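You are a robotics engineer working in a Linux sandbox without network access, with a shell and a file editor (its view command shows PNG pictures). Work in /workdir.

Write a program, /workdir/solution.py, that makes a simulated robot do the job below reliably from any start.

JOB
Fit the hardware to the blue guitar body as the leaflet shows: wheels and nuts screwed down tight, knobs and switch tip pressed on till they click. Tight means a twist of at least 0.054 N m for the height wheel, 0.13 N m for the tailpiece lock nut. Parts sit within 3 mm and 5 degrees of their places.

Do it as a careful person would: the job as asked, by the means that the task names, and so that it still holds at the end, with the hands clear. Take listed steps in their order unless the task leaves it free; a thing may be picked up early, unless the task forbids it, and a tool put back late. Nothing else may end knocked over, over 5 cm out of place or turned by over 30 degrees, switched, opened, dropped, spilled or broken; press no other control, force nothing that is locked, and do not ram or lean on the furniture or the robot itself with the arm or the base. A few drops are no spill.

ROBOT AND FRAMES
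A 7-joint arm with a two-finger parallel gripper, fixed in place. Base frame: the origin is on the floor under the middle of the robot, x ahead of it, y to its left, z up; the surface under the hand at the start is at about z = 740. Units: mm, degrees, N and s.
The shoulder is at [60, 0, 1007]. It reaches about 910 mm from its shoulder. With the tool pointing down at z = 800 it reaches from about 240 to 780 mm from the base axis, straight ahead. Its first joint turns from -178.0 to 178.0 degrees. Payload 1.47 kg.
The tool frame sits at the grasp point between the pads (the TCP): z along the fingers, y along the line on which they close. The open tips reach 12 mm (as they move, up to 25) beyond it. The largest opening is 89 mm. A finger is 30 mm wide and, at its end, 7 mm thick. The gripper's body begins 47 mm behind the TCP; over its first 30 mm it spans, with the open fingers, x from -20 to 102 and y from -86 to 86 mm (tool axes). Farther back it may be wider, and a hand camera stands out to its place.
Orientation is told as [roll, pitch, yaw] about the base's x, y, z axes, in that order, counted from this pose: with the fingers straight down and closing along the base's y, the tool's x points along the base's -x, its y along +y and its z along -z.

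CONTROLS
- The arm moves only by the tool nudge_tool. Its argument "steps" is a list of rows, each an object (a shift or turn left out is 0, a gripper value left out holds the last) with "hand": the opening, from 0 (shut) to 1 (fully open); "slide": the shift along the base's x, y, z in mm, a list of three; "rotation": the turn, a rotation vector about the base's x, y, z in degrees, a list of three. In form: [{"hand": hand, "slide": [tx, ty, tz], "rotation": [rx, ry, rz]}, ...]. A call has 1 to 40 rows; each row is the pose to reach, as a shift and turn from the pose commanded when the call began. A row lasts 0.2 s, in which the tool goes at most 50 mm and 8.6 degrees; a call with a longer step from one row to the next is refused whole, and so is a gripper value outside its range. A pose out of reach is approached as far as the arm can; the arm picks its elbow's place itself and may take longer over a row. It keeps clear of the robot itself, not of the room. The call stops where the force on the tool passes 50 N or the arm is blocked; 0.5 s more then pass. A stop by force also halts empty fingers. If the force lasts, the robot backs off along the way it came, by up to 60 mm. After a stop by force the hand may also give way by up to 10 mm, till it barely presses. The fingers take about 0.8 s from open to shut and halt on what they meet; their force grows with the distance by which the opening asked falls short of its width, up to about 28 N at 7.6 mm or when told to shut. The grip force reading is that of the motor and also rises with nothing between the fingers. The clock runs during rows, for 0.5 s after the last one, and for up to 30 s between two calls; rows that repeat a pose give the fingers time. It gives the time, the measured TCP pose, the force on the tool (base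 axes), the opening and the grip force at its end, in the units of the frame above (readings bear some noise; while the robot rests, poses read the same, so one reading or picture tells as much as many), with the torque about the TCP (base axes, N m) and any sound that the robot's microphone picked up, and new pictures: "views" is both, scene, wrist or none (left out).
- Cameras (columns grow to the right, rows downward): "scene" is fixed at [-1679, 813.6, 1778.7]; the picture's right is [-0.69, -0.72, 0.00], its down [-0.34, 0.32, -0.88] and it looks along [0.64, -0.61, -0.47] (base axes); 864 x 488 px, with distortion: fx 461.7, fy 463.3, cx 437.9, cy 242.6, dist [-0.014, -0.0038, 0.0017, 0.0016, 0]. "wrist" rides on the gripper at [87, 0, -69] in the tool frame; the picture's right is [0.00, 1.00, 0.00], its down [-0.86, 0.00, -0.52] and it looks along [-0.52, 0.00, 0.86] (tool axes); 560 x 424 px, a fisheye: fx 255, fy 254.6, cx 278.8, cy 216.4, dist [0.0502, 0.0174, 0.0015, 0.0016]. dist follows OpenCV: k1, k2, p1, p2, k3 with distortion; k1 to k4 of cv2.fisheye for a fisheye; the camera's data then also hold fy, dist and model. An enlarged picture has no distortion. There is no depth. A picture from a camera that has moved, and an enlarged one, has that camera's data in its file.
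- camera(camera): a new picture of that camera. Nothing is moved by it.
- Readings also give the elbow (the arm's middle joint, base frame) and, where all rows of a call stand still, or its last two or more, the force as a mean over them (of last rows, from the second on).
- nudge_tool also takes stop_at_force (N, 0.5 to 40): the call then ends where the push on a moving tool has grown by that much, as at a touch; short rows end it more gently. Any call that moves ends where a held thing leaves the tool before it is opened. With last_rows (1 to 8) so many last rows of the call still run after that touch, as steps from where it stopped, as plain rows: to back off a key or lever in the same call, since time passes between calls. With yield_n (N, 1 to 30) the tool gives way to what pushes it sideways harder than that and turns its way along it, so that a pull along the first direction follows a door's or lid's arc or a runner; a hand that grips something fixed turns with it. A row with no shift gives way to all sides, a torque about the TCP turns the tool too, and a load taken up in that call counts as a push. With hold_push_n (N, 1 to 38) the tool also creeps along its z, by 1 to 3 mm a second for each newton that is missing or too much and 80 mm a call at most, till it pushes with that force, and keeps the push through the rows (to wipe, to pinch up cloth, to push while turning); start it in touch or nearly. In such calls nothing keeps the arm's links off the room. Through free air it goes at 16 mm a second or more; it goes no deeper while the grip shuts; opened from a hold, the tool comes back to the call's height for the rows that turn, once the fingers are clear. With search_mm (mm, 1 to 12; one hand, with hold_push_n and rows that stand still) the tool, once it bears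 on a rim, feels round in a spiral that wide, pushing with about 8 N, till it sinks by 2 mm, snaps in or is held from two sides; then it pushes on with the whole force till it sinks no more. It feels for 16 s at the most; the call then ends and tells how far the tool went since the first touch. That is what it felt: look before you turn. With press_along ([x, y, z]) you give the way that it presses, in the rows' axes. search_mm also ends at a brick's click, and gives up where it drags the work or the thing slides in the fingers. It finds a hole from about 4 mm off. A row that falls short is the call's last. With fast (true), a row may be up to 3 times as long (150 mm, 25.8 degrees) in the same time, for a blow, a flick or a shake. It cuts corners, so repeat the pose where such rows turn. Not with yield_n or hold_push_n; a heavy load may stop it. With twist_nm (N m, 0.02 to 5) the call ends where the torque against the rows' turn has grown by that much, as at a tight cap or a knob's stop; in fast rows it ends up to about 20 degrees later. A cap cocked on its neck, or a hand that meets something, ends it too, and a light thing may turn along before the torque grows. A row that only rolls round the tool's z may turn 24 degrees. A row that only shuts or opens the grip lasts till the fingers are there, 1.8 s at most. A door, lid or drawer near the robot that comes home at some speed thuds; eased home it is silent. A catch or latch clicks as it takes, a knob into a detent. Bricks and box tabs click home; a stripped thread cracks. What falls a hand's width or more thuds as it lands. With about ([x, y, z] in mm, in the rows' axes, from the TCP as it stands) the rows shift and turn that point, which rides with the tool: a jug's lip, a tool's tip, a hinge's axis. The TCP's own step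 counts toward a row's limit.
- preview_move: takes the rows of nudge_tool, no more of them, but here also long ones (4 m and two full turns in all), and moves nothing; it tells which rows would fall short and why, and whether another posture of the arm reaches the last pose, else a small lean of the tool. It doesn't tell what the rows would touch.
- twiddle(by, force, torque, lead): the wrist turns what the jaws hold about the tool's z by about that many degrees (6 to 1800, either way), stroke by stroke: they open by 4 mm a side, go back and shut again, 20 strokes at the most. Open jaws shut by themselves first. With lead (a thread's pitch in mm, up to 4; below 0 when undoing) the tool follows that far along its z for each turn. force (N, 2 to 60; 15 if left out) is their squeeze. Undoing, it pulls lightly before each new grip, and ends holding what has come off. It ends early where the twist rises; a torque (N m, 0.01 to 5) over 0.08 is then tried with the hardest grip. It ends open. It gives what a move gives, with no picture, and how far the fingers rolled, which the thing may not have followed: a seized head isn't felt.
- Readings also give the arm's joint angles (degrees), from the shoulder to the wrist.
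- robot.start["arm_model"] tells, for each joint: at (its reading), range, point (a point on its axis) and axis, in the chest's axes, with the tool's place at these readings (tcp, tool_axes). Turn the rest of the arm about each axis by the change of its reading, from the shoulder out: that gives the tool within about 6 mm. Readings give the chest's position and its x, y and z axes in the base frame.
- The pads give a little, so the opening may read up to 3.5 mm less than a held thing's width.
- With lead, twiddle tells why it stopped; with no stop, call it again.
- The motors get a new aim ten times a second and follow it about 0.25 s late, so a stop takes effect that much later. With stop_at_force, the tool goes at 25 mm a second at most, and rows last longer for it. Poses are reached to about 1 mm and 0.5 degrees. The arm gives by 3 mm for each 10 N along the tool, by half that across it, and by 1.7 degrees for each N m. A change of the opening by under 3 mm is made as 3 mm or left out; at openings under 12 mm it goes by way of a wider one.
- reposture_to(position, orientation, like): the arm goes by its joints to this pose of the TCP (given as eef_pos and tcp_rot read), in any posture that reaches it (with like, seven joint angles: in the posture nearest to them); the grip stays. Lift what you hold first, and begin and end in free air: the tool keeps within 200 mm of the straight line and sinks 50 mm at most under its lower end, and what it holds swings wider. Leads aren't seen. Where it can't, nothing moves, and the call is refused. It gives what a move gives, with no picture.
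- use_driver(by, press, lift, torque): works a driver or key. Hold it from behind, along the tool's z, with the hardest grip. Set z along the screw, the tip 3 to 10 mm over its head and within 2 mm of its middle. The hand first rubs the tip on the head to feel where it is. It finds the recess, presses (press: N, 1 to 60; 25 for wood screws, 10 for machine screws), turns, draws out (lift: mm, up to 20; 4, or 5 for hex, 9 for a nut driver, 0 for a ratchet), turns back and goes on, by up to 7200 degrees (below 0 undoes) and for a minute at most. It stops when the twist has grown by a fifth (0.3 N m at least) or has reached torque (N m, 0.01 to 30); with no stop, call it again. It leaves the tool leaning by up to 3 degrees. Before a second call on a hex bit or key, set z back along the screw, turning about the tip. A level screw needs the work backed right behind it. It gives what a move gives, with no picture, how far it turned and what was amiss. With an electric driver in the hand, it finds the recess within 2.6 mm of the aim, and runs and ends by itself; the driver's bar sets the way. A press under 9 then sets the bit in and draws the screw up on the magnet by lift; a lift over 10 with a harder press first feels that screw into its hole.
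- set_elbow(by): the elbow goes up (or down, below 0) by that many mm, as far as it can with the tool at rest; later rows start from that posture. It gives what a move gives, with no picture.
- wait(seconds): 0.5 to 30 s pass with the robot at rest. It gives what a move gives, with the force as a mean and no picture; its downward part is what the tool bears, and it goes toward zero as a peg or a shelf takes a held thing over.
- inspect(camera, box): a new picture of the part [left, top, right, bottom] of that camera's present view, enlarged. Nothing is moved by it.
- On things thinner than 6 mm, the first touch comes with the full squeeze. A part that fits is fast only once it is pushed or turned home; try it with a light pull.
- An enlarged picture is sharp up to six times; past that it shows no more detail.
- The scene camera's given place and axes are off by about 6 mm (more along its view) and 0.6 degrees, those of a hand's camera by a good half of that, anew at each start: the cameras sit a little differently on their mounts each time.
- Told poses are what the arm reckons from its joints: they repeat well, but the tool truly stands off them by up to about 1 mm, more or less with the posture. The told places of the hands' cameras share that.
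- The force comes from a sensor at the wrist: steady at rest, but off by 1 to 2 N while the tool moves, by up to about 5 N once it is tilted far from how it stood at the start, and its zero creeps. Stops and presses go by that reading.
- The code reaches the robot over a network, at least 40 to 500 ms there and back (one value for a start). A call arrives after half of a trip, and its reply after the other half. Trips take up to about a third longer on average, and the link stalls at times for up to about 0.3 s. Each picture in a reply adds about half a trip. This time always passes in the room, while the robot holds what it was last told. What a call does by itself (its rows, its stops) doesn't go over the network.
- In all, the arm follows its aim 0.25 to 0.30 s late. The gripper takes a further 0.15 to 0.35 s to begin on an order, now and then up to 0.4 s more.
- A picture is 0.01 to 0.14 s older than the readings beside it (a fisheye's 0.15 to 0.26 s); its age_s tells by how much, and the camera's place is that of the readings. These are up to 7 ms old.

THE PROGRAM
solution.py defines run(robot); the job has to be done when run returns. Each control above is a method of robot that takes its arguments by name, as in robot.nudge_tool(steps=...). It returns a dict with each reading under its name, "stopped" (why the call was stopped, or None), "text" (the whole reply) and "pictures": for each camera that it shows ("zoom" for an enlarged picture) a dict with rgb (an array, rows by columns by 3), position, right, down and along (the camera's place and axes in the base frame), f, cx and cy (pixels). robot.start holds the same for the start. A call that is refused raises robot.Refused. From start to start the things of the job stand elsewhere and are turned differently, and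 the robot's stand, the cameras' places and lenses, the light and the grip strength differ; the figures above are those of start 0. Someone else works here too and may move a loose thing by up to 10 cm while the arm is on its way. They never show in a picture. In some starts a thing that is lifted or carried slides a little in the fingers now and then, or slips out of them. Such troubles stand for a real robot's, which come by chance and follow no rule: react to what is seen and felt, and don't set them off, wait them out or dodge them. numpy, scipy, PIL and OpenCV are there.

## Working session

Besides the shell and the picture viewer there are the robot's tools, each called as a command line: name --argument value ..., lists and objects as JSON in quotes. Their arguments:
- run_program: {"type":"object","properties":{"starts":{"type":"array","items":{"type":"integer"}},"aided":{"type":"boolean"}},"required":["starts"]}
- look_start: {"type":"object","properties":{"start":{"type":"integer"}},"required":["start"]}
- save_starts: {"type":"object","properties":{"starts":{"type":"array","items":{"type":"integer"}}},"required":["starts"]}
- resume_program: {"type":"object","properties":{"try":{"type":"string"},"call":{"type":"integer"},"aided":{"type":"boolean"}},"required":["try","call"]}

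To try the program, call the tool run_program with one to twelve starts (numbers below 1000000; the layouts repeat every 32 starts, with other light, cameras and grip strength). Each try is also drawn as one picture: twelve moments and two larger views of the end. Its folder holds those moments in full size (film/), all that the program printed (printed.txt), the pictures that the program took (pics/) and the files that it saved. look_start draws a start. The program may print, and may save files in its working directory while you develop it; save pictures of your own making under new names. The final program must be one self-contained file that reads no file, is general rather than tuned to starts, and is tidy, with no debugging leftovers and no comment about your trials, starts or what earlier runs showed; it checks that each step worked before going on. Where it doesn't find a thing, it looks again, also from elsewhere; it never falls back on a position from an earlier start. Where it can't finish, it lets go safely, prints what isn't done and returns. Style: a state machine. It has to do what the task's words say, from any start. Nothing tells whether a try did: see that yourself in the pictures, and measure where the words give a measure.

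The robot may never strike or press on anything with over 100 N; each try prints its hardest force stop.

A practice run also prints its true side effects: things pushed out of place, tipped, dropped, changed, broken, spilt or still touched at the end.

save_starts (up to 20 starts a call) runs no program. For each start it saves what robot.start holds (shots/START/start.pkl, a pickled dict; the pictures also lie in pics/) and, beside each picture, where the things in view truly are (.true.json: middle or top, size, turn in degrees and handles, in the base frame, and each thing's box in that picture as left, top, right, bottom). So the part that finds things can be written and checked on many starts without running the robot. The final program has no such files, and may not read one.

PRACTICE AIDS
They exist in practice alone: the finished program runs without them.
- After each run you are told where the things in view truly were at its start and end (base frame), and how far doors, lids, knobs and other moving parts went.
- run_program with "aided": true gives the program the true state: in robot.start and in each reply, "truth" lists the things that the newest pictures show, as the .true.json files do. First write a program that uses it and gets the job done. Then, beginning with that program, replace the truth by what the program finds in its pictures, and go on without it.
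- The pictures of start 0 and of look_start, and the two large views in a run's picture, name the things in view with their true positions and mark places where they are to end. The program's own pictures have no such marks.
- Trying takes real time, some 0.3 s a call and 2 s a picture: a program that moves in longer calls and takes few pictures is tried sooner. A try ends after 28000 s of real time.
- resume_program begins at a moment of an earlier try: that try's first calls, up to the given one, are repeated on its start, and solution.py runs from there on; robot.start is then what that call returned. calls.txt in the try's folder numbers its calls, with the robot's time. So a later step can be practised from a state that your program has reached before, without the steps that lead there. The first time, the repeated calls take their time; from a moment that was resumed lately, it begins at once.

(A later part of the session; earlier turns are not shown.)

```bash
        while len(spots) < 5 and np.isfinite(cost.min()):
            spots.append(points[cost.argmin()])
            cost[plan_distance(points, spots[-1]) < 50] = np.inf
        return spots


def grip_cost(offset):
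    """Holding a part near an edge of the pads is less sure."""
    return 30 / (-offset[2] - 2.5) + 25 / (16 - abs(offset[0]))


def drop_cost(drop):
    return 2.5 * np.maximum(drop, 0) + 0.3 * np.maximum(drop, 0) ** 2


E
sed -i 's/^STANDOFF = 32.0$/STANDOFF = 32.0\nTWIST = 50.0/' src/k_plan.py
cat > t_plan.py <<'E'
from devs import *
import sys
from multiprocessing import Pool
def world_of(n):
    L=LAY[str(n)]; w=World(Pose([*L['board'][:2],797],turn(Z,L['board'][2]))@Pose((-1,0,0)))
    lf=[t for t in L['things'] if 'leaflet' in t[0]]
    w.leaflet=Pose([*lf[0][1][:2],740],turn(Z,lf[0][2]))@Pose([0,-96.5,0]) if lf else w.board@Pose((90,230,-13))
    g=w.ground()
    for name,c,y,tl in L['things']:
        if name not in KINDS: continue
        k=KINDS[name]; c=np.array(c,float); loc=w.board.local(c); R=turn(Z,y)
        if tl>80: R=R@turn(Y,tl)
        elif tl>3:
            j=int(abs(abs(loc[1])-175)<abs(abs(loc[0])-450)); R=turn(np.cross(Z,w.board.R[:,j]*np.sign(loc[j])),tl)@R
        p=Pose(c-R@k.middle,R)
        if k not in (WHEEL,SPACER,PICKUP_RING,SWITCH_RING) and (tl<3 or tl>80): p=p.shifted(Z*(g.at(c)-(p@k.hull)[:,2].min()))
        elif tl<3: p=Pose([*p.p[:2],761],R)
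        w.parts.append(Part(k,p))
    return w
def fall(w,k,p):
    t=angle(p.axis,Z); tip=math.degrees(math.atan2(k.half[0],k.height/2)); goal=0 if t<tip else 90 if t<180-tip else 180
    q=p.turned(turn(np.cross(Z,p.axis)+1e-9*X,goal-t),p@k.middle); return q.shifted(Z*(753-(q@k.hull)[:,2].min()))
def one(n,w=None):
    cv2.setNumThreads(1)
    r=FakeRobot(n); arm=Arm(r); eyes=Eyes(r,arm); w=w or world_of(n); P=Planner(arm,eyes,w); out=[]
    for st in STEPS:
        c=[p for p in w.parts if p.kind is st.kind and not p.fitted]
        if not c: continue
        p=c[0]; line=''; t=time.time(); line0=f'{n} {st.kind.name} T{angle(p.pose.axis,Z):.0f} r{plan_distance(p.centre,arm.shoulder):.0f}'
        for i in range(4):
            g=P.direct_grasp(p,st,[])
            if g:
                if st.kind is SWITCH_TIP or line: line+=f' DIRECT lean{angle(g.tool.axis,-Z):.0f} off{np.round(g.held@(Z*p.kind.waist)-Z*tip_reach(g.width),1)[::2]}'
                break
            g=P.staging_grasp(p,[])
            if not g: line+=' FAIL'; break
            s=P.staging_pose(p.kind,g,w.relief([p])); q=s@g.held
            line+=f' | pick{angle(g.tool.axis,-Z):.0f} cz{g.tool.R[2,1]:.1f} w{g.width:.0f}/{g.opening:.0f} off{np.round(g.held@(Z*p.kind.waist)-Z*tip_reach(g.width),1)[::2]} put{angle(s.axis,-Z):.0f} T{angle(q.axis,Z):.0f} drop{(q@p.kind.hull)[:,2].min()-753:.1f}'
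            p.pose=fall(w,p.kind,q)
        else: line+=' LOOP'
        if line: out.append(line0+line+f' {time.time()-t:.0f}s')
        p.pose=w.body@Pose((*st.at,st.home)); p.fitted=True
    return out
if __name__=='__main__':
    with Pool(2) as Q:
        for r in Q.map(one,[int(a) for a in sys.argv[1:]] or range(16)): print('\n'.join(r))
E
export OMP_NUM_THREADS=1 OPENBLAS_NUM_THREADS=1; time ./py t_plan.py 0 6 9 15 | sed 's/  */ /g'
```

```text
0 tailpiece T0 r627 FAIL 2s
0 black knob T90 r672 FAIL 1s
0 switch tip T89 r639 FAIL 2s
6 bridge T15 r651 | pick12 cz0.2 w13/18 off[-5. -8.] put0 T9 drop-0.0 DIRECT lean0 off[-0. -3.7] 0s
6 lock nut T180 r380 FAIL 2s
6 lock nut T180 r300 FAIL 2s
6 black knob T0 r700 | pick0 cz0.0 w25/34 off[ 9. -5.] put0 T0 drop-0.0 DIRECT lean0 off[ 0. -3.5] 1s
6 switch tip T89 r728 FAIL 2s
9 bridge T90 r743 | pick30 cz-0.0 w13/26 off[-12. -4.] put6 T84 drop-0.0 | pick10 cz-0.0 w13/26 off[ 0. -11.] put48 T42 drop0.0 DIRECT lean0 off[-0. -3.7] 1s
9 lock nut T0 r620 | pick0 cz0.0 w17/26 off[ 9. -4.] put0 T0 drop-0.0 DIRECT lean0 off[-0. -2.6] 1s
9 gold humbucker T0 r761 | pick10 cz-0.0 w70/79 off[ 9. -8.] put6 T4 drop0.0 DIRECT lean0 off[0. 2.] 0s
9 amber knob T180 r664 | pick60 cz0.0 w25/34 off[-12. -5.] put18 T102 drop1.1 | pick10 cz0.0 w25/34 off[ 9. -6.5] put36 T44 drop0.0 DIRECT lean0 off[ 0. -3.5] 2s
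15 tailpiece T90 r455 | pick20 cz0.0 w11/20 off[ 9. -5.] put48 T42 drop0.0 DIRECT lean0 off[ 0. -4.] 1s
15 gold humbucker T90 r840 | pick50 cz-0.0 w26/36 off[ 0. -8.] put54 T36 drop0.0 DIRECT lean0 off[0. 2.] 0s
15 amber knob T47 r756 | pick20 cz0.0 w25/34 off[-12. -4.] put60 T7 drop0.0 DIRECT lean0 off[ 0. -3.5] 0s
15 black knob T0 r768 | pick20 cz0.0 w25/34 off[-12. -4.] put12 T8 drop0.0 DIRECT lean0 off[-0. -3.5] 1s
15 switch tip T89 r646 | pick0 cz0.0 w10/15 off[ 0. -4.] put0 T89 drop0.0 | pick0 cz0.0 w10/19 off[ 0. -4.] put0 T90 drop0.0 | pick0 cz0.0 w10/19 off[-0. -4.] put0 T90 drop0.0 | pick0 cz0.0 w10/19 off[-0. -4.] put0 T90 drop0.0 LOOP 2s
real	0m15.062s
user	0m27.258s
sys	0m0.350s
```

```bash
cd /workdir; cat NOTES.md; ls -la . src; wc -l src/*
```

```text
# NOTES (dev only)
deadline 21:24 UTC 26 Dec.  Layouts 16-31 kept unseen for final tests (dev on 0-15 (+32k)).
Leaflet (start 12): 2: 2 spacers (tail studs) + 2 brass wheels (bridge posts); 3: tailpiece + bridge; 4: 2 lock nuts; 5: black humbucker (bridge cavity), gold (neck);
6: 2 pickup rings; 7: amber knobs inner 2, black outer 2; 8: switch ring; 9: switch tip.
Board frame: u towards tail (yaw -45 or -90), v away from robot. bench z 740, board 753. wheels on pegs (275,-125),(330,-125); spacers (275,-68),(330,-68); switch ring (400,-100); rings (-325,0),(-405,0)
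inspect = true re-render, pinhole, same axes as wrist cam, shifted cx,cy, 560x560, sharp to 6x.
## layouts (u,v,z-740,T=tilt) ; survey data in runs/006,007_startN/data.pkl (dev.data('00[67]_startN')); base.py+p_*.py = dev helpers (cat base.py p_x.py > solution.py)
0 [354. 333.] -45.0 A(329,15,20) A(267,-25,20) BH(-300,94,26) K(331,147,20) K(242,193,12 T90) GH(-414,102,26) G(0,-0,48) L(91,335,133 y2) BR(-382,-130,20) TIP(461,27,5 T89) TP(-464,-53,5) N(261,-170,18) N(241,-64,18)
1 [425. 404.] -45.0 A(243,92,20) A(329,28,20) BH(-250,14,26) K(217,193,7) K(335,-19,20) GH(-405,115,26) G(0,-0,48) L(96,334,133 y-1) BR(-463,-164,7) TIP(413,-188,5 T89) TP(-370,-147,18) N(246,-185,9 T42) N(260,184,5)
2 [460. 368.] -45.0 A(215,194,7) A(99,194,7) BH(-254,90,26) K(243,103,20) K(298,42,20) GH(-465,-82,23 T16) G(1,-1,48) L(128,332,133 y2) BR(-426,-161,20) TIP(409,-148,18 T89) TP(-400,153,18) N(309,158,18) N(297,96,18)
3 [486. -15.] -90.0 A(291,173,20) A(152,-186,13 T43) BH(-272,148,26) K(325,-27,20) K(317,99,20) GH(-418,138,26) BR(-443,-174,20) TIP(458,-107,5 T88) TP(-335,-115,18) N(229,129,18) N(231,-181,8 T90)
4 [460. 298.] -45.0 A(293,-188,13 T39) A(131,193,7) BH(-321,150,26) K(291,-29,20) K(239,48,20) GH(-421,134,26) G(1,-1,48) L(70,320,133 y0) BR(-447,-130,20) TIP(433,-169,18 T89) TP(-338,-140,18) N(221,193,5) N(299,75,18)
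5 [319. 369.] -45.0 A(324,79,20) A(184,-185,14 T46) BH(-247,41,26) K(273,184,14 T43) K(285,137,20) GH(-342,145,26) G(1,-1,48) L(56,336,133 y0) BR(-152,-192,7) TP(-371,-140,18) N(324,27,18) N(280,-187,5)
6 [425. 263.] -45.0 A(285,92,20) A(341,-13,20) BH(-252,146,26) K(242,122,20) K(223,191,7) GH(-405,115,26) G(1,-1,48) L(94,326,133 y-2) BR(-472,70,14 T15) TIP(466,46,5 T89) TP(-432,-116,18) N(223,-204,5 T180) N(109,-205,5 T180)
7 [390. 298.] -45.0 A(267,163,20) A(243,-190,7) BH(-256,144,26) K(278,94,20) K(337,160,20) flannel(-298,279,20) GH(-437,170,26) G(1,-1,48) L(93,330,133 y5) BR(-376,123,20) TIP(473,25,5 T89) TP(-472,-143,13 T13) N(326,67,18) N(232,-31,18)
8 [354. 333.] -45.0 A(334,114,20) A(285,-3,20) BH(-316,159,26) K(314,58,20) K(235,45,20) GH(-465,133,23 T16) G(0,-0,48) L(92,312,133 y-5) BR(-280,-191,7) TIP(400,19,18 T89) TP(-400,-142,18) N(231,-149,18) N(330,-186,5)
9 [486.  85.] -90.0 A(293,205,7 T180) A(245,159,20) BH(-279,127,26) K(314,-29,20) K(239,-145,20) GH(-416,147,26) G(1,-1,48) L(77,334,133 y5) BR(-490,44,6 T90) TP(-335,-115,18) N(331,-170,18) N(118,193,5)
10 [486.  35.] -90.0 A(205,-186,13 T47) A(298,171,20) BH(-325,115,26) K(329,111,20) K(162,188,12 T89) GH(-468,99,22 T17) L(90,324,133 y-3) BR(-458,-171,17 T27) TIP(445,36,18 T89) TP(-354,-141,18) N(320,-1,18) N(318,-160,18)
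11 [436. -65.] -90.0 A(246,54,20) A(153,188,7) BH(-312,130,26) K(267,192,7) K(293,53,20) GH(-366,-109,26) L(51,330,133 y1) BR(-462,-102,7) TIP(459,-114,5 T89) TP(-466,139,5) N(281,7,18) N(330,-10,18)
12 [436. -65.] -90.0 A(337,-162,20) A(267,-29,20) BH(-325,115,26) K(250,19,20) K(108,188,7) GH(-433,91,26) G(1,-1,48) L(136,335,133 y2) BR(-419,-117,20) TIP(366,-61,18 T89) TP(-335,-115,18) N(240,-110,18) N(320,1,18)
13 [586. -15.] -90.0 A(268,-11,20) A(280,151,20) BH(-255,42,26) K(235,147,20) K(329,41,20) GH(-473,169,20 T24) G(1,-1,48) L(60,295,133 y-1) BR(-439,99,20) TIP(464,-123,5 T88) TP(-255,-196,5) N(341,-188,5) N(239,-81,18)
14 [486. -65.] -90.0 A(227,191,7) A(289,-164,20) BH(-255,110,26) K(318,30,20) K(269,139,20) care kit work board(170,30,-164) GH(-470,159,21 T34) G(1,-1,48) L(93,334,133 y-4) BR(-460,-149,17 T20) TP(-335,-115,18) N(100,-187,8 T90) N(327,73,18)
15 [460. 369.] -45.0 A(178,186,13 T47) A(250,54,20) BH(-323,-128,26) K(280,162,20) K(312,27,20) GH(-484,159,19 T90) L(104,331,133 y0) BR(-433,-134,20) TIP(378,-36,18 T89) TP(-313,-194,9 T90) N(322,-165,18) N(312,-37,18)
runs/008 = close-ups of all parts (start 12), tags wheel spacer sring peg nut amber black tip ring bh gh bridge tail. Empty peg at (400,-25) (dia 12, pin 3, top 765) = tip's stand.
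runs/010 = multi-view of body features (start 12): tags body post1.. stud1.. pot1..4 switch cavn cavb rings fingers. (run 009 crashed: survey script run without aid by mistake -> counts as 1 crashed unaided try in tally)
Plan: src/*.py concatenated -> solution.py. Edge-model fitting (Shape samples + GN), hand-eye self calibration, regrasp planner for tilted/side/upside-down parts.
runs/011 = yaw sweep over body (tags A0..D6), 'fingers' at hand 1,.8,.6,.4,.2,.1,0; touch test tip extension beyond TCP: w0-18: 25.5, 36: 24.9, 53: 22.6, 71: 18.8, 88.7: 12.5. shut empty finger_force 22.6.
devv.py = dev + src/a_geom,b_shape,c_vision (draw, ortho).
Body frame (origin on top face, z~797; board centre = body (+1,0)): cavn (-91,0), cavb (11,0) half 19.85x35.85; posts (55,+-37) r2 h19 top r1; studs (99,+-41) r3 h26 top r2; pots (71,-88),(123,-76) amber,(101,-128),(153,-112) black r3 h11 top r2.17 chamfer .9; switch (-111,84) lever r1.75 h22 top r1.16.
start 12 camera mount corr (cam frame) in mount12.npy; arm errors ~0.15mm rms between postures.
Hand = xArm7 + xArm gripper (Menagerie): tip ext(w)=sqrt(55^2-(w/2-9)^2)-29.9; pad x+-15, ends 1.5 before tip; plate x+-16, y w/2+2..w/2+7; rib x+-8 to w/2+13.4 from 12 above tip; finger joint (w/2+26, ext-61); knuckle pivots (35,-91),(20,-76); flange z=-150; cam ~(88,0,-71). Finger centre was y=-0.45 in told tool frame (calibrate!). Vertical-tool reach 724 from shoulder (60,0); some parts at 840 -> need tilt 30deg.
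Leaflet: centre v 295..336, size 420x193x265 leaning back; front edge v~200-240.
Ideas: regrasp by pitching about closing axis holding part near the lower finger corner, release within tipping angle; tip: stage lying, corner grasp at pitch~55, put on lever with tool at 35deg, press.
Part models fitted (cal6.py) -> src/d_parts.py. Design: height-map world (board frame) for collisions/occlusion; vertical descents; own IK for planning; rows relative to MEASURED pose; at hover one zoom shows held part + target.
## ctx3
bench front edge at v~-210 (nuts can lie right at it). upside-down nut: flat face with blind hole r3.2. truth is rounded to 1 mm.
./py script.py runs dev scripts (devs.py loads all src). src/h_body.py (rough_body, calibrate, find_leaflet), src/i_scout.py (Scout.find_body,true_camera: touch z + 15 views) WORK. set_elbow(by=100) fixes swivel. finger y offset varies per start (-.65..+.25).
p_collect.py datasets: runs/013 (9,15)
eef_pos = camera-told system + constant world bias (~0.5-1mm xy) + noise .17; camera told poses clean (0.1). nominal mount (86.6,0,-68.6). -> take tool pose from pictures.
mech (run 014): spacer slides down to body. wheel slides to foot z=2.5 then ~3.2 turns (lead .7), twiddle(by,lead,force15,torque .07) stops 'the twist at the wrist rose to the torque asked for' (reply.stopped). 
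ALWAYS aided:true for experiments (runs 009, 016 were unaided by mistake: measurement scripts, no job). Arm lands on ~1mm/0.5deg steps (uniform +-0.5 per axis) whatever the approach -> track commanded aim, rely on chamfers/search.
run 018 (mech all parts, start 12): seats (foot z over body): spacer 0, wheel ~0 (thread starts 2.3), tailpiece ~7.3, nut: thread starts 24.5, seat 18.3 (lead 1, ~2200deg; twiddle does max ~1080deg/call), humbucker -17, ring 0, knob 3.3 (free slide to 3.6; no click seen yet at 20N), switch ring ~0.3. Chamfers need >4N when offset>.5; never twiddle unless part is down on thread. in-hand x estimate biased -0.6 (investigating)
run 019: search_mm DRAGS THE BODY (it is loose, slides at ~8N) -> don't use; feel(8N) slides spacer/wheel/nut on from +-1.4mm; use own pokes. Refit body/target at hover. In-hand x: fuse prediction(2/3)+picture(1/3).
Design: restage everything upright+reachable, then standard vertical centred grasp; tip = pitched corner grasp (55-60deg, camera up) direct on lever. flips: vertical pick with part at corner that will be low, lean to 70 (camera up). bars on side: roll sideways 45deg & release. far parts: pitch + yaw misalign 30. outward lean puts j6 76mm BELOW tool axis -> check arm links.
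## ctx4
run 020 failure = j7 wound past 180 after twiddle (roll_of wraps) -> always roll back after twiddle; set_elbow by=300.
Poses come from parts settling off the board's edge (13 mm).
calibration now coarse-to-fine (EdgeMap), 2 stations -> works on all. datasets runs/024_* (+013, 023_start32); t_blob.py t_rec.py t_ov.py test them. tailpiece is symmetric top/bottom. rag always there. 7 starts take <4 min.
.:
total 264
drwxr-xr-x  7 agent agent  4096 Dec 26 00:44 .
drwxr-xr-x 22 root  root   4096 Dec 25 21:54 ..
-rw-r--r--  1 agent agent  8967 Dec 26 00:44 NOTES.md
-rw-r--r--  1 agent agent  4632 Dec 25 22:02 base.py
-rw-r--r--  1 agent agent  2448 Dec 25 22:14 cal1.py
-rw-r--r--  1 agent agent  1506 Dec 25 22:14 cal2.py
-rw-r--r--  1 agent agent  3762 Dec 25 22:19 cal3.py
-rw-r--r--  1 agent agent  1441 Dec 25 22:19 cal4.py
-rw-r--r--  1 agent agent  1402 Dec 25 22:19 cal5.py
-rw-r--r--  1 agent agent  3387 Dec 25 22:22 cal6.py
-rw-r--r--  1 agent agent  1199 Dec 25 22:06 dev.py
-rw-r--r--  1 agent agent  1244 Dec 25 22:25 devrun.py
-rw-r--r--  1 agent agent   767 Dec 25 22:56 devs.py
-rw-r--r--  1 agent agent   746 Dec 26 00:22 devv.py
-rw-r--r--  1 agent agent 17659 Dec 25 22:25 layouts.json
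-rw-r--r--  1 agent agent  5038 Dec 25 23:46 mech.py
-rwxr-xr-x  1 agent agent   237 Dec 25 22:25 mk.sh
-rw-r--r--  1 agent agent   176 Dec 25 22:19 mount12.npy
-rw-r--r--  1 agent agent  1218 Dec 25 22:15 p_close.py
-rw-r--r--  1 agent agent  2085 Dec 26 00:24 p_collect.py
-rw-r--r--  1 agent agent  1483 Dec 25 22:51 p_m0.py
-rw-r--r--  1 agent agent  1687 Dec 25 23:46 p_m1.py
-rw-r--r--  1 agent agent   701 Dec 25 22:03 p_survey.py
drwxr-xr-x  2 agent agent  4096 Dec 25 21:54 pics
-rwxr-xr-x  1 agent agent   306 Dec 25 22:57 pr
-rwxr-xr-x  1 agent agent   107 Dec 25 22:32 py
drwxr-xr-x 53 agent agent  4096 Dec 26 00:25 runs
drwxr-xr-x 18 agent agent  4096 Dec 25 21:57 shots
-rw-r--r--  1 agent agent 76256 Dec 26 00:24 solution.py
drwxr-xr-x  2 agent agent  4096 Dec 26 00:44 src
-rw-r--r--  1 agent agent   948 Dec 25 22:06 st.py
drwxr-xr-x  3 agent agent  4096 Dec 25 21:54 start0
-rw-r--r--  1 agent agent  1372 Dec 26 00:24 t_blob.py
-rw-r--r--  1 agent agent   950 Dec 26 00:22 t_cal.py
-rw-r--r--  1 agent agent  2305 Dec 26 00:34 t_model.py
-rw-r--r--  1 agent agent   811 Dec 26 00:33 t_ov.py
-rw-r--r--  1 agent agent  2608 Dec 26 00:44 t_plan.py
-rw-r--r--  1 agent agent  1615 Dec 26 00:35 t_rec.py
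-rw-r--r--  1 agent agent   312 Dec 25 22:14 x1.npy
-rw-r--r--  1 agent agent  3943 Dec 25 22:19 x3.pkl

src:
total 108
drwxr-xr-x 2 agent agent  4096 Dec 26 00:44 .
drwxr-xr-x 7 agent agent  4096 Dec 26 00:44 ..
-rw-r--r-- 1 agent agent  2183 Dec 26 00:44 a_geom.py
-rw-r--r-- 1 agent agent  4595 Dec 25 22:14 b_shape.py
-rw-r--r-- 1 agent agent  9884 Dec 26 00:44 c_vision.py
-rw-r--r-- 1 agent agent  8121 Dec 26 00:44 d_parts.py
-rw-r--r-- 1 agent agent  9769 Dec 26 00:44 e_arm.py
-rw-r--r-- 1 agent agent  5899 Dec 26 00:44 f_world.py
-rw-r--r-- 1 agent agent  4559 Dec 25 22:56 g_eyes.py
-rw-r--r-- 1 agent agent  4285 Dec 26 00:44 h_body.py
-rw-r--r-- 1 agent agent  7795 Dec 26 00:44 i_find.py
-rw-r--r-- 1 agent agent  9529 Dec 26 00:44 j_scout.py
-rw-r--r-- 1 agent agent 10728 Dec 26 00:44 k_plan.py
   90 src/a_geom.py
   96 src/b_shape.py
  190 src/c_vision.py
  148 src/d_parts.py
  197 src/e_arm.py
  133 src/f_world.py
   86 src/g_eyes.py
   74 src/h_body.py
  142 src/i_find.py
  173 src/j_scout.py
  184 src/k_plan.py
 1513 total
```

```bash
cd /workdir; cat src/a_geom.py src/b_shape.py src/c_vision.py src/d_parts.py
```

```text
import enum
import functools
import math
from typing import NamedTuple

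import cv2
import numpy as np
from scipy.spatial import ConvexHull
from scipy.spatial.transform import Rotation

# ---------------------------------------------------------------- geometry

X, Y, Z = np.eye(3)


def unit(v):
    v = np.asarray(v, float)
    return v / (np.linalg.norm(v, axis=-1, keepdims=True) + 1e-12)


def spin(vector):
    """Rotation matrix of a rotation vector in radians."""
    return cv2.Rodrigues(np.asarray(vector, float))[0]


def turn(axis, degrees):
    return spin(unit(axis) * math.radians(degrees))


def turn_vector(R):
    """Rotation vector of a matrix, in degrees."""
    return Rotation.from_matrix(R).as_rotvec(degrees=True)


def angle(a, b):
    return math.degrees(math.acos(np.clip(unit(a) @ unit(b), -1, 1)))


def swing(a, b):
    """The shortest rotation that takes direction a to direction b."""
    axis = np.cross(a, b)
    if np.linalg.norm(axis) < 1e-9:
        axis = np.cross(a, X if abs(unit(a)[0]) < 0.9 else Y)
    return turn(axis, angle(a, b))


def bearing(v):
    return math.degrees(math.atan2(v[1], v[0]))


def heading(degrees):
    return np.array([math.cos(math.radians(degrees)), math.sin(math.radians(degrees)), 0.0])


def wrap(degrees):
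    return (degrees + 180) % 360 - 180


def plan_distance(a, b):
    return np.linalg.norm((np.asarray(a) - b)[..., :2], axis=-1)


class Pose:
    """A rigid placement: axes R and origin p."""

    def __init__(self, p=(0, 0, 0), R=np.eye(3)):
        self.p, self.R = np.array(p, float), np.array(R, float)

    def __matmul__(self, other):
        if isinstance(other, Pose):
            return Pose(self.R @ other.p + self.p, self.R @ other.R)
        return np.asarray(other, float) @ self.R.T + self.p

    def inverse(self):
        return Pose(-self.R.T @ self.p, self.R.T)

    def local(self, points):
        return (np.asarray(points, float) - self.p) @ self.R

    def shifted(self, by):
        return Pose(self.p + by, self.R)

    def turned(self, R, about):
        return Pose(about + R @ (self.p - about), R @ self.R)

    @property
    def axis(self):
        return self.R[:, 2]


# ---------------------------------------------------------------- shapes


class Edges:
    """Points on a shape's edges, with tangents and the normals of the two faces that meet there.

    Each shows where it is part of the outline; one with a crease weight also shows on the inside.
    """

    def __init__(self, rows):
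        self.rows = rows = np.asarray(rows, float).reshape(-1, 13)
        self.point, self.tangent = rows[:, 0:3], rows[:, 3:6]
        self.face1, self.face2, self.crease = rows[:, 6:9], rows[:, 9:12], rows[:, 12]

    def __add__(self, other):
        return Edges(np.vstack([self.rows, other.rows]))

    def placed(self, pose):
        turned = [v @ pose.R.T for v in (self.tangent, self.face1, self.face2)]
        return Edges(np.column_stack([pose @ self.point, *turned, self.crease]))


def rounded_path(half, sides):
    """Points round a rectangle (which may shrink to a line or a point), with outward normals."""
    angles = (np.arange(sides) * 360 / sides).reshape(4, -1)
    points, normals = [], []
    for quarter, sign in zip(angles, ((1, 1), (-1, 1), (-1, -1), (1, -1))):
        for a in [*quarter, quarter[0] + 90]:
            points.append([sign[0] * half[0], sign[1] * half[1], 0.0])
            normals.append(heading(a))
    return np.array(points), np.array(normals)


def swept_edges(path, normals, profile, pitch, upright=0.0):
    """Edges of a profile of (offset, height, crease) points swept round a closed path."""
    rings = [path + r * normals + z * Z for r, z, _ in profile]
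    along = np.roll(rings[int(np.argmax([r for r, _, _ in profile]))], -1, 0)
    along = along - rings[int(np.argmax([r for r, _, _ in profile]))]
    keep = np.linalg.norm(along, axis=1) > 1e-6
    outward = unit(np.cross(along[keep], Z))
    slopes = [(0.0, -1.0)] + [unit([b[1] - a[1], a[0] - b[0]]) for a, b in zip(profile, profile[1:])] + [(0.0, 1.0)]
    faces = [outward * nr + nz * Z for nr, nz in slopes]
    rows = []
    for k, ring in enumerate(rings):
        start, step = ring[keep], np.roll(ring, -1, 0)[keep] - ring[keep]
        ends = np.cumsum(np.linalg.norm(step, axis=1))
        count = max(12, int(ends[-1] / pitch))
        for s in (np.arange(count) + 0.5) * ends[-1] / count:
            i = int(np.searchsorted(ends, s))
            at = start[i] + step[i] - unit(step[i]) * (ends[i] - s)
            rows.append([*at, *unit(step[i]), *faces[k][i], *faces[k + 1][i], profile[k][2]])
        if k + 1 < len(rings) and profile[k + 1][1] != profile[k][1]:
            rise = rings[k + 1][keep] - start
            count = int(np.linalg.norm(rise[0]) / pitch + 0.3)
            for i in range(len(start)):
                for s in (np.arange(count) + 0.5) / max(count, 1):
                    rows.append([*(start[i] + s * rise[i]), *unit(rise[i]), *faces[k + 1][i], *faces[k + 1][i - 1], upright])
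    return Edges(rows)


def marking(at, radius, half=(0, 0), facing=1, pitch=1.2, weight=1.0):
    """A closed line drawn on a flat face that looks up (facing 1) or down (-1)."""
    edges = swept_edges(*rounded_path(half, 32), [(radius, 0, weight)], pitch).placed(Pose(at))
    edges.face1[:] = edges.face2[:] = facing * Z
    return edges


class Solid:
    """A profile of (radius, height, crease) points swept round a rectangle of the given half sizes."""

    def __init__(self, profile, half=(0, 0), at=(0, 0, 0), sides=32):
        self.profile, self.half, self.at, self.sides = profile, np.array(half, float), np.array(at, float), sides
        self.radii, self.heights = np.array(profile, float)[:, :2].T

    def edges(self, pitch):
        return swept_edges(*rounded_path(self.half, self.sides), self.profile, pitch).placed(Pose(self.at))

    def distance(self, points):
        """About how far points lie outside (below 0: inside)."""
        q = points - self.at
        over = np.abs(q[..., :2]) - self.half
        side = np.linalg.norm(np.maximum(over, 0), axis=-1) + np.minimum(over.max(-1), 0)
        side = side - np.interp(q[..., 2], self.heights, self.radii)
        end = np.maximum(self.heights[0] - q[..., 2], q[..., 2] - self.heights[-1])
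        return np.hypot(np.maximum(side, 0), np.maximum(end, 0)) + np.minimum(np.maximum(side, end), 0)

    def hull(self):
        path, normals = rounded_path(self.half, 24)
        return np.vstack([path + r * normals + z * Z for r, z, _ in self.profile]) + self.at


def block(low, high):
    low, high = np.array(low, float), np.array(high, float)
    return Solid([(0.01, low[2], 1), (0.01, high[2], 1)], (high - low)[:2] / 2, [*(low + high)[:2] / 2, 0])


# ---------------------------------------------------------------- pictures and edge fitting


def sample(image, uv):
    """Values of an image at an array of pixel positions."""
    flat = np.asarray(uv, np.float32).reshape(-1, 2)
    padded = np.vstack([flat, np.zeros((-len(flat) % 512 + 512, 2), np.float32)]).reshape(-1, 512, 2)
    values = cv2.remap(image, padded, None, cv2.INTER_LINEAR, borderMode=cv2.BORDER_CONSTANT)
    return values.reshape(-1, *image.shape[2:])[:len(flat)].reshape(*uv.shape[:-1], *image.shape[2:])


class View:
    """An enlarged picture (a pinhole one) with its camera, and where its edges are."""

    def __init__(self, picture, seat, mount, opening):
        self.rgb = np.ascontiguousarray(picture["rgb"])
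        self.f, self.centre = picture["f"], np.array([picture["cx"], picture["cy"]])
        axes = np.array([picture["right"], picture["down"], picture["along"]]).T
        self.told = Pose(picture["position"], Rotation.from_matrix(axes).as_matrix())
        self.camera, self.tool, self.opening = self.told @ mount, self.told @ seat.inverse(), opening
        self.tensors = {}

    def project(self, points):
        q = self.camera.local(points)
        return self.centre + self.f * q[..., :2] / np.maximum(q[..., 2:], 1.0)

    def on_level(self, uv, z):
        """Where the rays through pixels meet the level z."""
        flat = (np.asarray(uv, float) - self.centre) / self.f
        rays = np.concatenate([flat, np.ones_like(flat[..., :1])], -1) @ self.camera.R.T
        return self.camera.p + rays * (z - self.camera.p[2]) / np.minimum(rays[..., 2:], -1e-3)

    def scale(self, point):
        """Pixels for each millimetre at a point."""
        return self.f / max(self.camera.local(point)[2], 1.0)

    def shows(self, uv):
        return ((uv > 3) & (uv < np.subtract(self.rgb.shape[1::-1], 4))).all(-1)

    def behind_hand(self, points):
        return behind_hand(self.tool.local(points), self.tool.local(self.camera.p), self.opening)

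    def tensor(self, blur):
        """Colour gradients as (xx - yy, 2 xy), in units of the weakest edge that counts."""
        if blur not in self.tensors:
            image = cv2.GaussianBlur(np.sqrt(self.rgb.astype(np.float32) + 12), (0, 0), blur)
            gx, gy = (cv2.Sobel(image, cv2.CV_32F, *d) * blur / 8 for d in ((1, 0), (0, 1)))
            floor = 3.0 * math.sqrt(np.percentile((gx * gx + gy * gy).sum(2)[::3, ::3], 35)) + 0.1
            self.tensors[blur] = np.dstack([(gx * gx - gy * gy).sum(2), 2 * (gx * gy).sum(2)]) / floor ** 2
        return self.tensors[blur]

    def contrast(self, uv, normal, blur):
        """Strength of the edge across the given normals at pixels."""
        t = sample(self.tensor(blur), uv)
        nx, ny = normal[..., 0], normal[..., 1]
        along = t[..., 0] * (nx * nx - ny * ny) + t[..., 1] * 2 * nx * ny
        return np.sqrt(np.maximum(3 * along - 2 * np.hypot(t[..., 0], t[..., 1]), 0))


def projected_edges(edges, pose, view):
    """The edge points that would show if nothing stood before them, with their pixels, normals there and weights."""
    sight = unit(pose.local(view.camera.p) - edges.point)
    a, b, end_on = (np.einsum("ij,ij->i", sight, v) for v in (edges.face1, edges.face2, edges.tangent))
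    weight = np.where(a * b < 0, 1.0, edges.crease * (np.minimum(a, b) > 0.12)) * (np.abs(end_on) < 0.96)
    index = np.flatnonzero(weight)
    points = pose @ edges.point[index]
    uv = view.project(points)
    along = view.project(points + 0.2 * edges.tangent[index] @ pose.R.T) - uv
    return points, uv, unit(along[:, ::-1] * [1, -1]), weight[index]


def match_edges(edges, pose, view, reach, hidden=None, shift=(0, 0)):
    """For each edge point that shows: where it is, its normal in the picture, and the way to the best edge near it."""
    points, uv, normal, weight = projected_edges(edges, pose, view)
    uv = uv + shift
    keep = view.shows(uv)
    if hidden is not None and keep.any():
        keep[keep] = ~hidden(points[keep], view)
    points, uv, normal, weight = points[keep], uv[keep], normal[keep], weight[keep]
    scale = view.scale(points.mean(0)) if len(points) else 1.0
    span = max(reach * scale, 2.5)
    blur = 1.2 if span < 14 else 2.4
    steps = np.linspace(-span, span, 2 * int(span / blur * 1.3 + 1) + 1)
    strength = view.contrast(uv[:, None] + steps[:, None] * normal[:, None], normal[:, None], blur)
    left, mid, right = strength[:, :-2], strength[:, 1:-1], strength[:, 2:]
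    merit = (mid >= left) * (mid > right) * mid ** 2 / (mid ** 2 + 1.5) * (1 + 0.1 * np.log1p(mid))
    merit *= 1 - 0.6 * np.abs(steps[1:-1]) / span
    rows, best = np.arange(len(points)), merit.argmax(1)
    l, m, r = left[rows, best], mid[rows, best], right[rows, best]
    gap = steps[best + 1] + (steps[1] - steps[0]) * np.clip(0.5 * (l - r) / (l - 2 * m + r - 1e-9), -0.5, 0.5)
    found = (merit[rows, best] > 0) * m ** 2 / (m ** 2 + 1.5)
    return points, normal, gap, found, weight, scale


def edge_equations(points, normal, view, about):
    """How each gap closes as the shape moves (shift, turn about a point) and as the camera does."""
    q = view.camera.local(points)
    pull = np.column_stack([normal, -(normal * q[:, :2]).sum(1) / q[:, 2]]) * view.f / q[:, 2:]
    world = pull @ view.camera.R.T
    return np.hstack([world, np.cross(points - about, world)]), -np.hstack([pull, np.cross(q, pull)])


def trust(gap, found, weight, reach, scale):
    """Weights of matched edges, such that stray ones count for little."""
    spread = max(0.35 * reach * scale, 0.7)
    return weight * found / (1 + (gap / spread) ** 2) ** 2 / spread ** 2


def fit_pose(edges, pose, views, reaches, slack, hidden=None, prior=None):
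    """Moves a shape till its edges lie on those in the views.

    slack: how far (mm along, degrees about the base axes) the pose is thought to be from the prior.
    """
    prior = prior or pose
    stiffness = 8 / np.r_[slack[:3], np.radians(slack[3:])] ** 2
    for reach in reaches:
        off = np.r_[prior.p - pose.p, np.radians(turn_vector(prior.R @ pose.R.T))]
        H, g = np.diag(stiffness), stiffness * off
        for view in views:
            points, normal, gap, found, weight, scale = match_edges(edges, pose, view, reach, hidden)
            J = edge_equations(points, normal, view, pose.p)[0]
            w = trust(gap, found, weight, reach, scale)
            H += J.T @ (J * w[:, None])
            g += J.T @ (w * gap)
        step = np.linalg.solve(H, g)
        pose = Pose(pose.p + step[:3], spin(step[3:]) @ pose.R)
    return pose


def agreement(edges, pose, views, hidden=None, within=0.3):
    """The share of a shape's visible edges that the views show, and how many points that rests on."""
    good = total = 0.0
    for view in views:
        _, _, gap, found, weight, scale = match_edges(edges, pose, view, 3 * within, hidden)
        good += (weight * np.minimum(1.25 * found, 1) / (1 + (gap / max(within * scale, 1.0)) ** 4)).sum()
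        total += weight.sum()
    return good / (total + 5), total


class EdgeMap:
    """Where a view has edges in each of eight directions, on a coarse grid. Known edges count neither way."""

    EVEN = 0.45

    def __init__(self, view, cell, span, known=()):
        self.view, self.cell, self.span = view, cell, span
        t = view.tensor(1.2)
        size = 2 * np.hypot(t[..., 0], t[..., 1])
        maps = []
        for a in np.arange(8) * np.pi / 4:
            power = np.maximum(3 * (t[..., 0] * math.cos(a) + t[..., 1] * math.sin(a)) - size, 0)
            found = cv2.dilate(power / (power + 1.5), np.ones((cell + 1,) * 2, np.uint8))[::cell, ::cell]
            maps.append(cv2.GaussianBlur(found, (0, 0), 0.6) - self.EVEN)
        self.maps = np.array(maps, np.float32)
        for edges, pose in known:
            self.discount(edges, pose)
        padded = np.pad(self.maps, ((0, 0), (2 * span,) * 2, (2 * span,) * 2))
        self.windows = np.lib.stride_tricks.sliding_window_view(padded, (2 * span + 1,) * 2, (1, 2))

    def places(self, edges, pose, border):
        """Direction, row, column and weight of the edge points that face the view and lie in it or its border."""
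        points, uv, normal, weight = projected_edges(edges, pose, self.view)
        column, row = np.rint(uv / self.cell).astype(int).T + border
        keep = (np.minimum(row, column) >= 0) & (row < self.maps.shape[1] + 2 * border) & (column < self.maps.shape[2] + 2 * border)
        direction = np.rint(np.arctan2(normal[:, 1], normal[:, 0]) * 8 / np.pi).astype(int) % 8
        return direction[keep], row[keep], column[keep], weight[keep], points[keep]

    def discount(self, edges, pose):
        direction, row, column, _, points = self.places(edges, pose, 0)
        if len(points):
            mask = np.zeros(self.maps.shape, np.uint8)
            for nearby in (-1, 0, 1):
                mask[(direction + nearby) % 8, row, column] = 1
            radius = 1 + round(2.0 * self.view.scale(points.mean(0)) / self.cell)
            mask = np.array([cv2.dilate(m, np.ones((2 * radius + 1,) * 2, np.uint8)) for m in mask])
            self.maps[mask > 0] = np.minimum(self.maps[mask > 0], 0)

    def scores(self, edges, pose, hidden=None):
        """How well a shape's edges are met, for each shift by whole cells."""
        direction, row, column, weight, points = self.places(edges, pose, self.span)
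        if hidden is not None:
            weight = weight * ~hidden(points, self.view)
        return np.tensordot(weight.astype(np.float32), self.windows[direction, row, column], 1)

    def best_shift(self, edges, pose, hidden=None):
        """The shift in pixels that lays a shape best on the edges."""
        scores = self.scores(edges, pose, hidden)
        return (np.array(np.unravel_index(scores.argmax(), scores.shape))[::-1] - self.span) * self.cell


# ---------------------------------------------------------------- the things of the job (mm)

BODY_OUTLINE = [
    (210, -6), (208, 50), (202, 78), (192, 102), (177, 123), (158, 138), (138, 148), (117, 154), (90, 154), (66, 150),
    (49, 144), (28, 133), (-13, 112), (-30, 105), (-48, 103), (-61, 106), (-102, 122), (-124, 126), (-145, 127),
    (-165, 126), (-188, 118), (-196, 110), (-204, 98), (-206, 90), (-204, 78), (-192, 66), (-171, 56), (-162, 49),
    (-155, 40), (-150, 28), (-143, 27), (-143, -27), (-148, -28), (-145, -48), (-146, -56), (-150, -62), (-165, -76),
    (-170, -86), (-169, -96), (-164, -106), (-156, -114), (-146, -118), (-132, -120), (-112, -121), (-83, -117),
    (-37, -105), (-25, -104), (-17, -106), (0, -112), (26, -131), (44, -142), (70, -152), (96, -156), (119, -156),
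    (144, -151), (162, -142), (177, -128), (192, -106), (202, -79), (208, -50)]
BODY_HEIGHT = 44.0
BOARD_HALF, BOARD_HEIGHT, BOARD_RIM, BENCH_FRONT = (450.0, 175.0), 13.0, 4.0, -210.0
CAVITY_HALF, CAVITY_DEPTH = (19.85, 35.85), 17.0

# Places on the body: from the middle of its top, towards the tail and away from the knobs.
NECK_CAVITY, BRIDGE_CAVITY, SWITCH = (-91, 0), (11, 0), (-111, 84)
POSTS, STUDS = [(55, 37), (55, -37)], [(99, 41), (99, -41)]
INNER_POTS, OUTER_POTS = [(71, -88), (123, -76)], [(101, -128), (153, -112)]

POST = [Solid([(2, 0, 0), (2, 18, 0.3), (1, 19, 1)])]
STUD = [Solid([(3, 0, 0), (3, 25, 0.3), (2, 26, 1)])]
POT = [Solid([(3, 2, 0), (3, 10.1, 1), (2.17, 11, 1)])]
LEVER = [Solid([(6, 0, 0), (6, 5, 0.5), (5, 6, 1)]), Solid([(3.6, 6, 0), (3.6, 11.5, 1)]),
         Solid([(1.75, 11.5, 0), (1.75, 21.4, 0.3), (1.16, 22, 1)])]
FITTINGS = ([(at, POST) for at in POSTS] + [(at, STUD) for at in STUDS]
            + [(at, POT) for at in INNER_POTS + OUTER_POTS] + [(SWITCH, LEVER)])


def joined(list_of_edges):
    return sum(list_of_edges[1:], list_of_edges[0])


class Kind:
    """A kind of part: its solids about its foot's middle, the lines drawn on it, and how it is held.

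    pitch: spacing of its edge points; yellow: whether it is amber, brass or gold;
    waist: height at which the jaws meet it; tips: height of the finger tips when it is held upright.
    """

    def __init__(self, name, solids, marks, pitch, waist, tips, yellow=False):
        self.name, self.solids, self.pitch, self.waist, self.tips, self.yellow = name, solids, pitch, waist, tips, yellow
        self.edges = joined([s.edges(pitch) for s in solids] + marks)
        self.hull = np.vstack([s.hull() for s in solids])
        self.half, self.height = self.hull[:, :2].max(0), self.hull[:, 2].max()
        self.middle = Z * self.height / 2
        self.radius = np.linalg.norm(self.hull - self.middle, axis=1).max()
        self.round = not solids[0].half.any()

    def distance(self, points):
        return np.min([s.distance(points) for s in self.solids], 0)


def eased(radius, height, edge, half):
    """A solid whose upper and lower edges are rounded."""
    lower = [(radius - edge + 0.01, 0, 0), (radius - 0.3 * edge, 0.3 * edge, 0.4), (radius, edge, 0)]
    return Solid(lower + [(r, height - z, crease) for r, z, crease in lower[::-1]], half, sides=16)


def bore(radius, height=0.0, y=0.0):
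    """The mouth of a hole, in a part's foot or at a height in its top."""
    return marking((0, y, height), radius, facing=1 if height else -1, pitch=0.8 if y == 0 else 1.2)


def bores(spacing, radius, height):
    return [bore(radius, z, y) for y in (-spacing, spacing) for z in (0, height)]


def knob(name, yellow):
    return Kind(name, [Solid([(12.5, 0, 1), (11.9, 12.5, 0.4), (10.6, 14, 0.4)])],
                [marking((0, 0, 14.2), 7), bore(3.3)], 1.3, 6.5, 3.0, yellow)


def humbucker(name, yellow):
    poles = [marking((x, y, 26.5), 2.3) for x in (-9, 9) for y in range(-25, 26, 10)]
    return Kind(name, [eased(2.2, 26.2, 2.2, (16.75, 32.75))], poles, 2.0, 13, 15, yellow)


SADDLES = [Solid([(0.1, 10.1, 0), (0.1, 13.3, 0.7)], (1.2, 4.1), (0, 10.4 * (i - 2.5), 0), 4) for i in range(6)]
SPACER = Kind("spacer", [Solid([(6.5, 0, 1), (6.5, 7.6, 1)])], [bore(3.3), bore(3.3, 7.6)], 0.9, 3.8, 1.0)
WHEEL = Kind("height wheel", [Solid([(8.85, 2.5, 1), (8.85, 6.8, 1)]), Solid([(4.5, 0, 1), (4.5, 2.5, 0)])],
             [bore(2.3), bore(2.3, 6.8)], 1.0, 4.6, 1.3, yellow=True)
TAILPIECE = Kind("tailpiece", [eased(8.9, 11, 1.0, (0, 41))], bores(41, 3.8, 11), 2.0, 5.5, 1.5)
BRIDGE = Kind("bridge", [eased(6.4, 10.1, 0.7, (0, 36.6)), *SADDLES], bores(37, 2.6, 10.1), 1.8, 5, 1.3)
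NUT = Kind("lock nut", [Solid([(8.35, 0, 1), (8.35, 9, 0.5), (7.7, 9.1, 0), (7.6, 10.3, 0), (7, 11, 1)])],
           [bore(3.2)], 1.0, 4.8, 2.2)
BLACK_HUMBUCKER, GOLD_HUMBUCKER = humbucker("black humbucker", False), humbucker("gold humbucker", True)
PICKUP_RING = Kind("pickup ring", [Solid([(2, 0, 1), (2, 6.7, 1)], (21, 43.5))],
                   [marking((0, 0, z), 0.01, (19.5, 35.4), 1 if z else -1, 2.0) for z in (0, 6.7)], 2.0, 3.3, 0.8)
AMBER_KNOB, BLACK_KNOB = knob("amber knob", True), knob("black knob", False)
SWITCH_RING = Kind("switch ring", [Solid([(17, 0, 0.3), (17, 1.6, 1)])], [bore(6.5), bore(6.5, 1.6)], 1.5, 0.8, -2.0)
SWITCH_TIP = Kind("switch tip", [Solid([(3.85, 0, 1), (5, 11.2, 0), (4, 14.8, 0), (1.8, 16, 0)])], [bore(2.1)], 0.7, 9.5, 4.0)

# Kinds of the same shape, and the kinds that are the same either way up.
SHAPES = [[SPACER], [WHEEL], [NUT], [SWITCH_TIP], [SWITCH_RING], [AMBER_KNOB, BLACK_KNOB],
          [TAILPIECE], [BRIDGE], [PICKUP_RING], [GOLD_HUMBUCKER, BLACK_HUMBUCKER]]
REVERSIBLE = [SPACER, TAILPIECE, PICKUP_RING, SWITCH_RING]


class Step(NamedTuple):
    """A part's place, and the heights of its foot over the body: clear of its pin or rim, caught on it, and home."""
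    kind: Kind
    at: tuple
    clear: float
    caught: float
    home: float
    lead: float = 0.0
    torque: float = 0.0
    clicks: bool = False


# In the leaflet's order.
STEPS = [*(Step(SPACER, at, 26, 23.5, 0) for at in STUDS),
         *(Step(WHEEL, at, 19, 16.5, 0, lead=0.7, torque=0.085) for at in POSTS),
         Step(TAILPIECE, (99, 0), 26, 23, 7.6),
         Step(BRIDGE, (55, 0), 19, 16, 6.8),
         *(Step(NUT, at, 26, 24.9, 18.5, lead=1.0, torque=0.19) for at in STUDS),
         Step(BLACK_HUMBUCKER, BRIDGE_CAVITY, 0, -3.5, -CAVITY_DEPTH),
         Step(GOLD_HUMBUCKER, NECK_CAVITY, 0, -3.5, -CAVITY_DEPTH),
         *(Step(PICKUP_RING, at, 9.5, 6.5, 0) for at in (BRIDGE_CAVITY, NECK_CAVITY)),
         *(Step(AMBER_KNOB, at, 11, 8.5, 2.4, clicks=True) for at in INNER_POTS),
         *(Step(BLACK_KNOB, at, 11, 8.5, 2.4, clicks=True) for at in OUTER_POTS),
         Step(SWITCH_RING, SWITCH, 22, 4, 0),
         Step(SWITCH_TIP, SWITCH, 22, 19.5, 13, clicks=True)]

# The work board's stands: place, the parts that wait on them, and the stand itself.
STAND_HEIGHT = 8.0
PEG = [Solid([(5, 0, 0), (5, 8, 1)]), Solid([(2, 8, 0), (2, 12, 1)])]
RAILS = [block((-19, y - 3, 0), (19, y + 3, 8)) for y in (-41, 41)]
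STANDS = [((275, -125), WHEEL, PEG), ((330, -125), WHEEL, PEG), ((275, -68), SPACER, PEG), ((330, -68), SPACER, PEG),
          ((400, -100), SWITCH_RING, [Solid([(11, 0, 0), (11, 8, 1)]), Solid([(5.5, 8, 0), (5.5, 12, 1)])]),
          ((400, -25), None, [Solid([(6, 0, 0), (6, 8, 1)]), Solid([(1.5, 8, 0), (1.5, 12, 1)])]),
          ((-325, 0), PICKUP_RING, RAILS), ((-405, 0), PICKUP_RING, RAILS)]


def body_edges():
    """Edges of the bare body: its outline, and its exact features."""
    path = np.column_stack([BODY_OUTLINE, np.zeros(len(BODY_OUTLINE))])
    outline = swept_edges(path, 0 * path, [(0, -BODY_HEIGHT, 0), (0, -1.5, 1)], 5.0)
    cavities = [marking((*at, -0.15), 0.5, np.subtract(CAVITY_HALF, 0.5), pitch=2.0) for at in (NECK_CAVITY, BRIDGE_CAVITY)]
    fittings = [s.edges(1.0).placed(Pose((*at, 0))) for at, solids in FITTINGS for s in solids]
    return outline, joined(cavities + fittings)


OUTLINE_EDGES, EXACT_EDGES = body_edges()
BOARD_EDGES = (Solid([(0.01, -BOARD_HEIGHT, 1), (0.01, 0, 1)], BOARD_HALF, sides=4).edges(2.0)
               + marking((0, 0, 0), 0.01, np.subtract(BOARD_HALF, BOARD_RIM), pitch=2.0))
```

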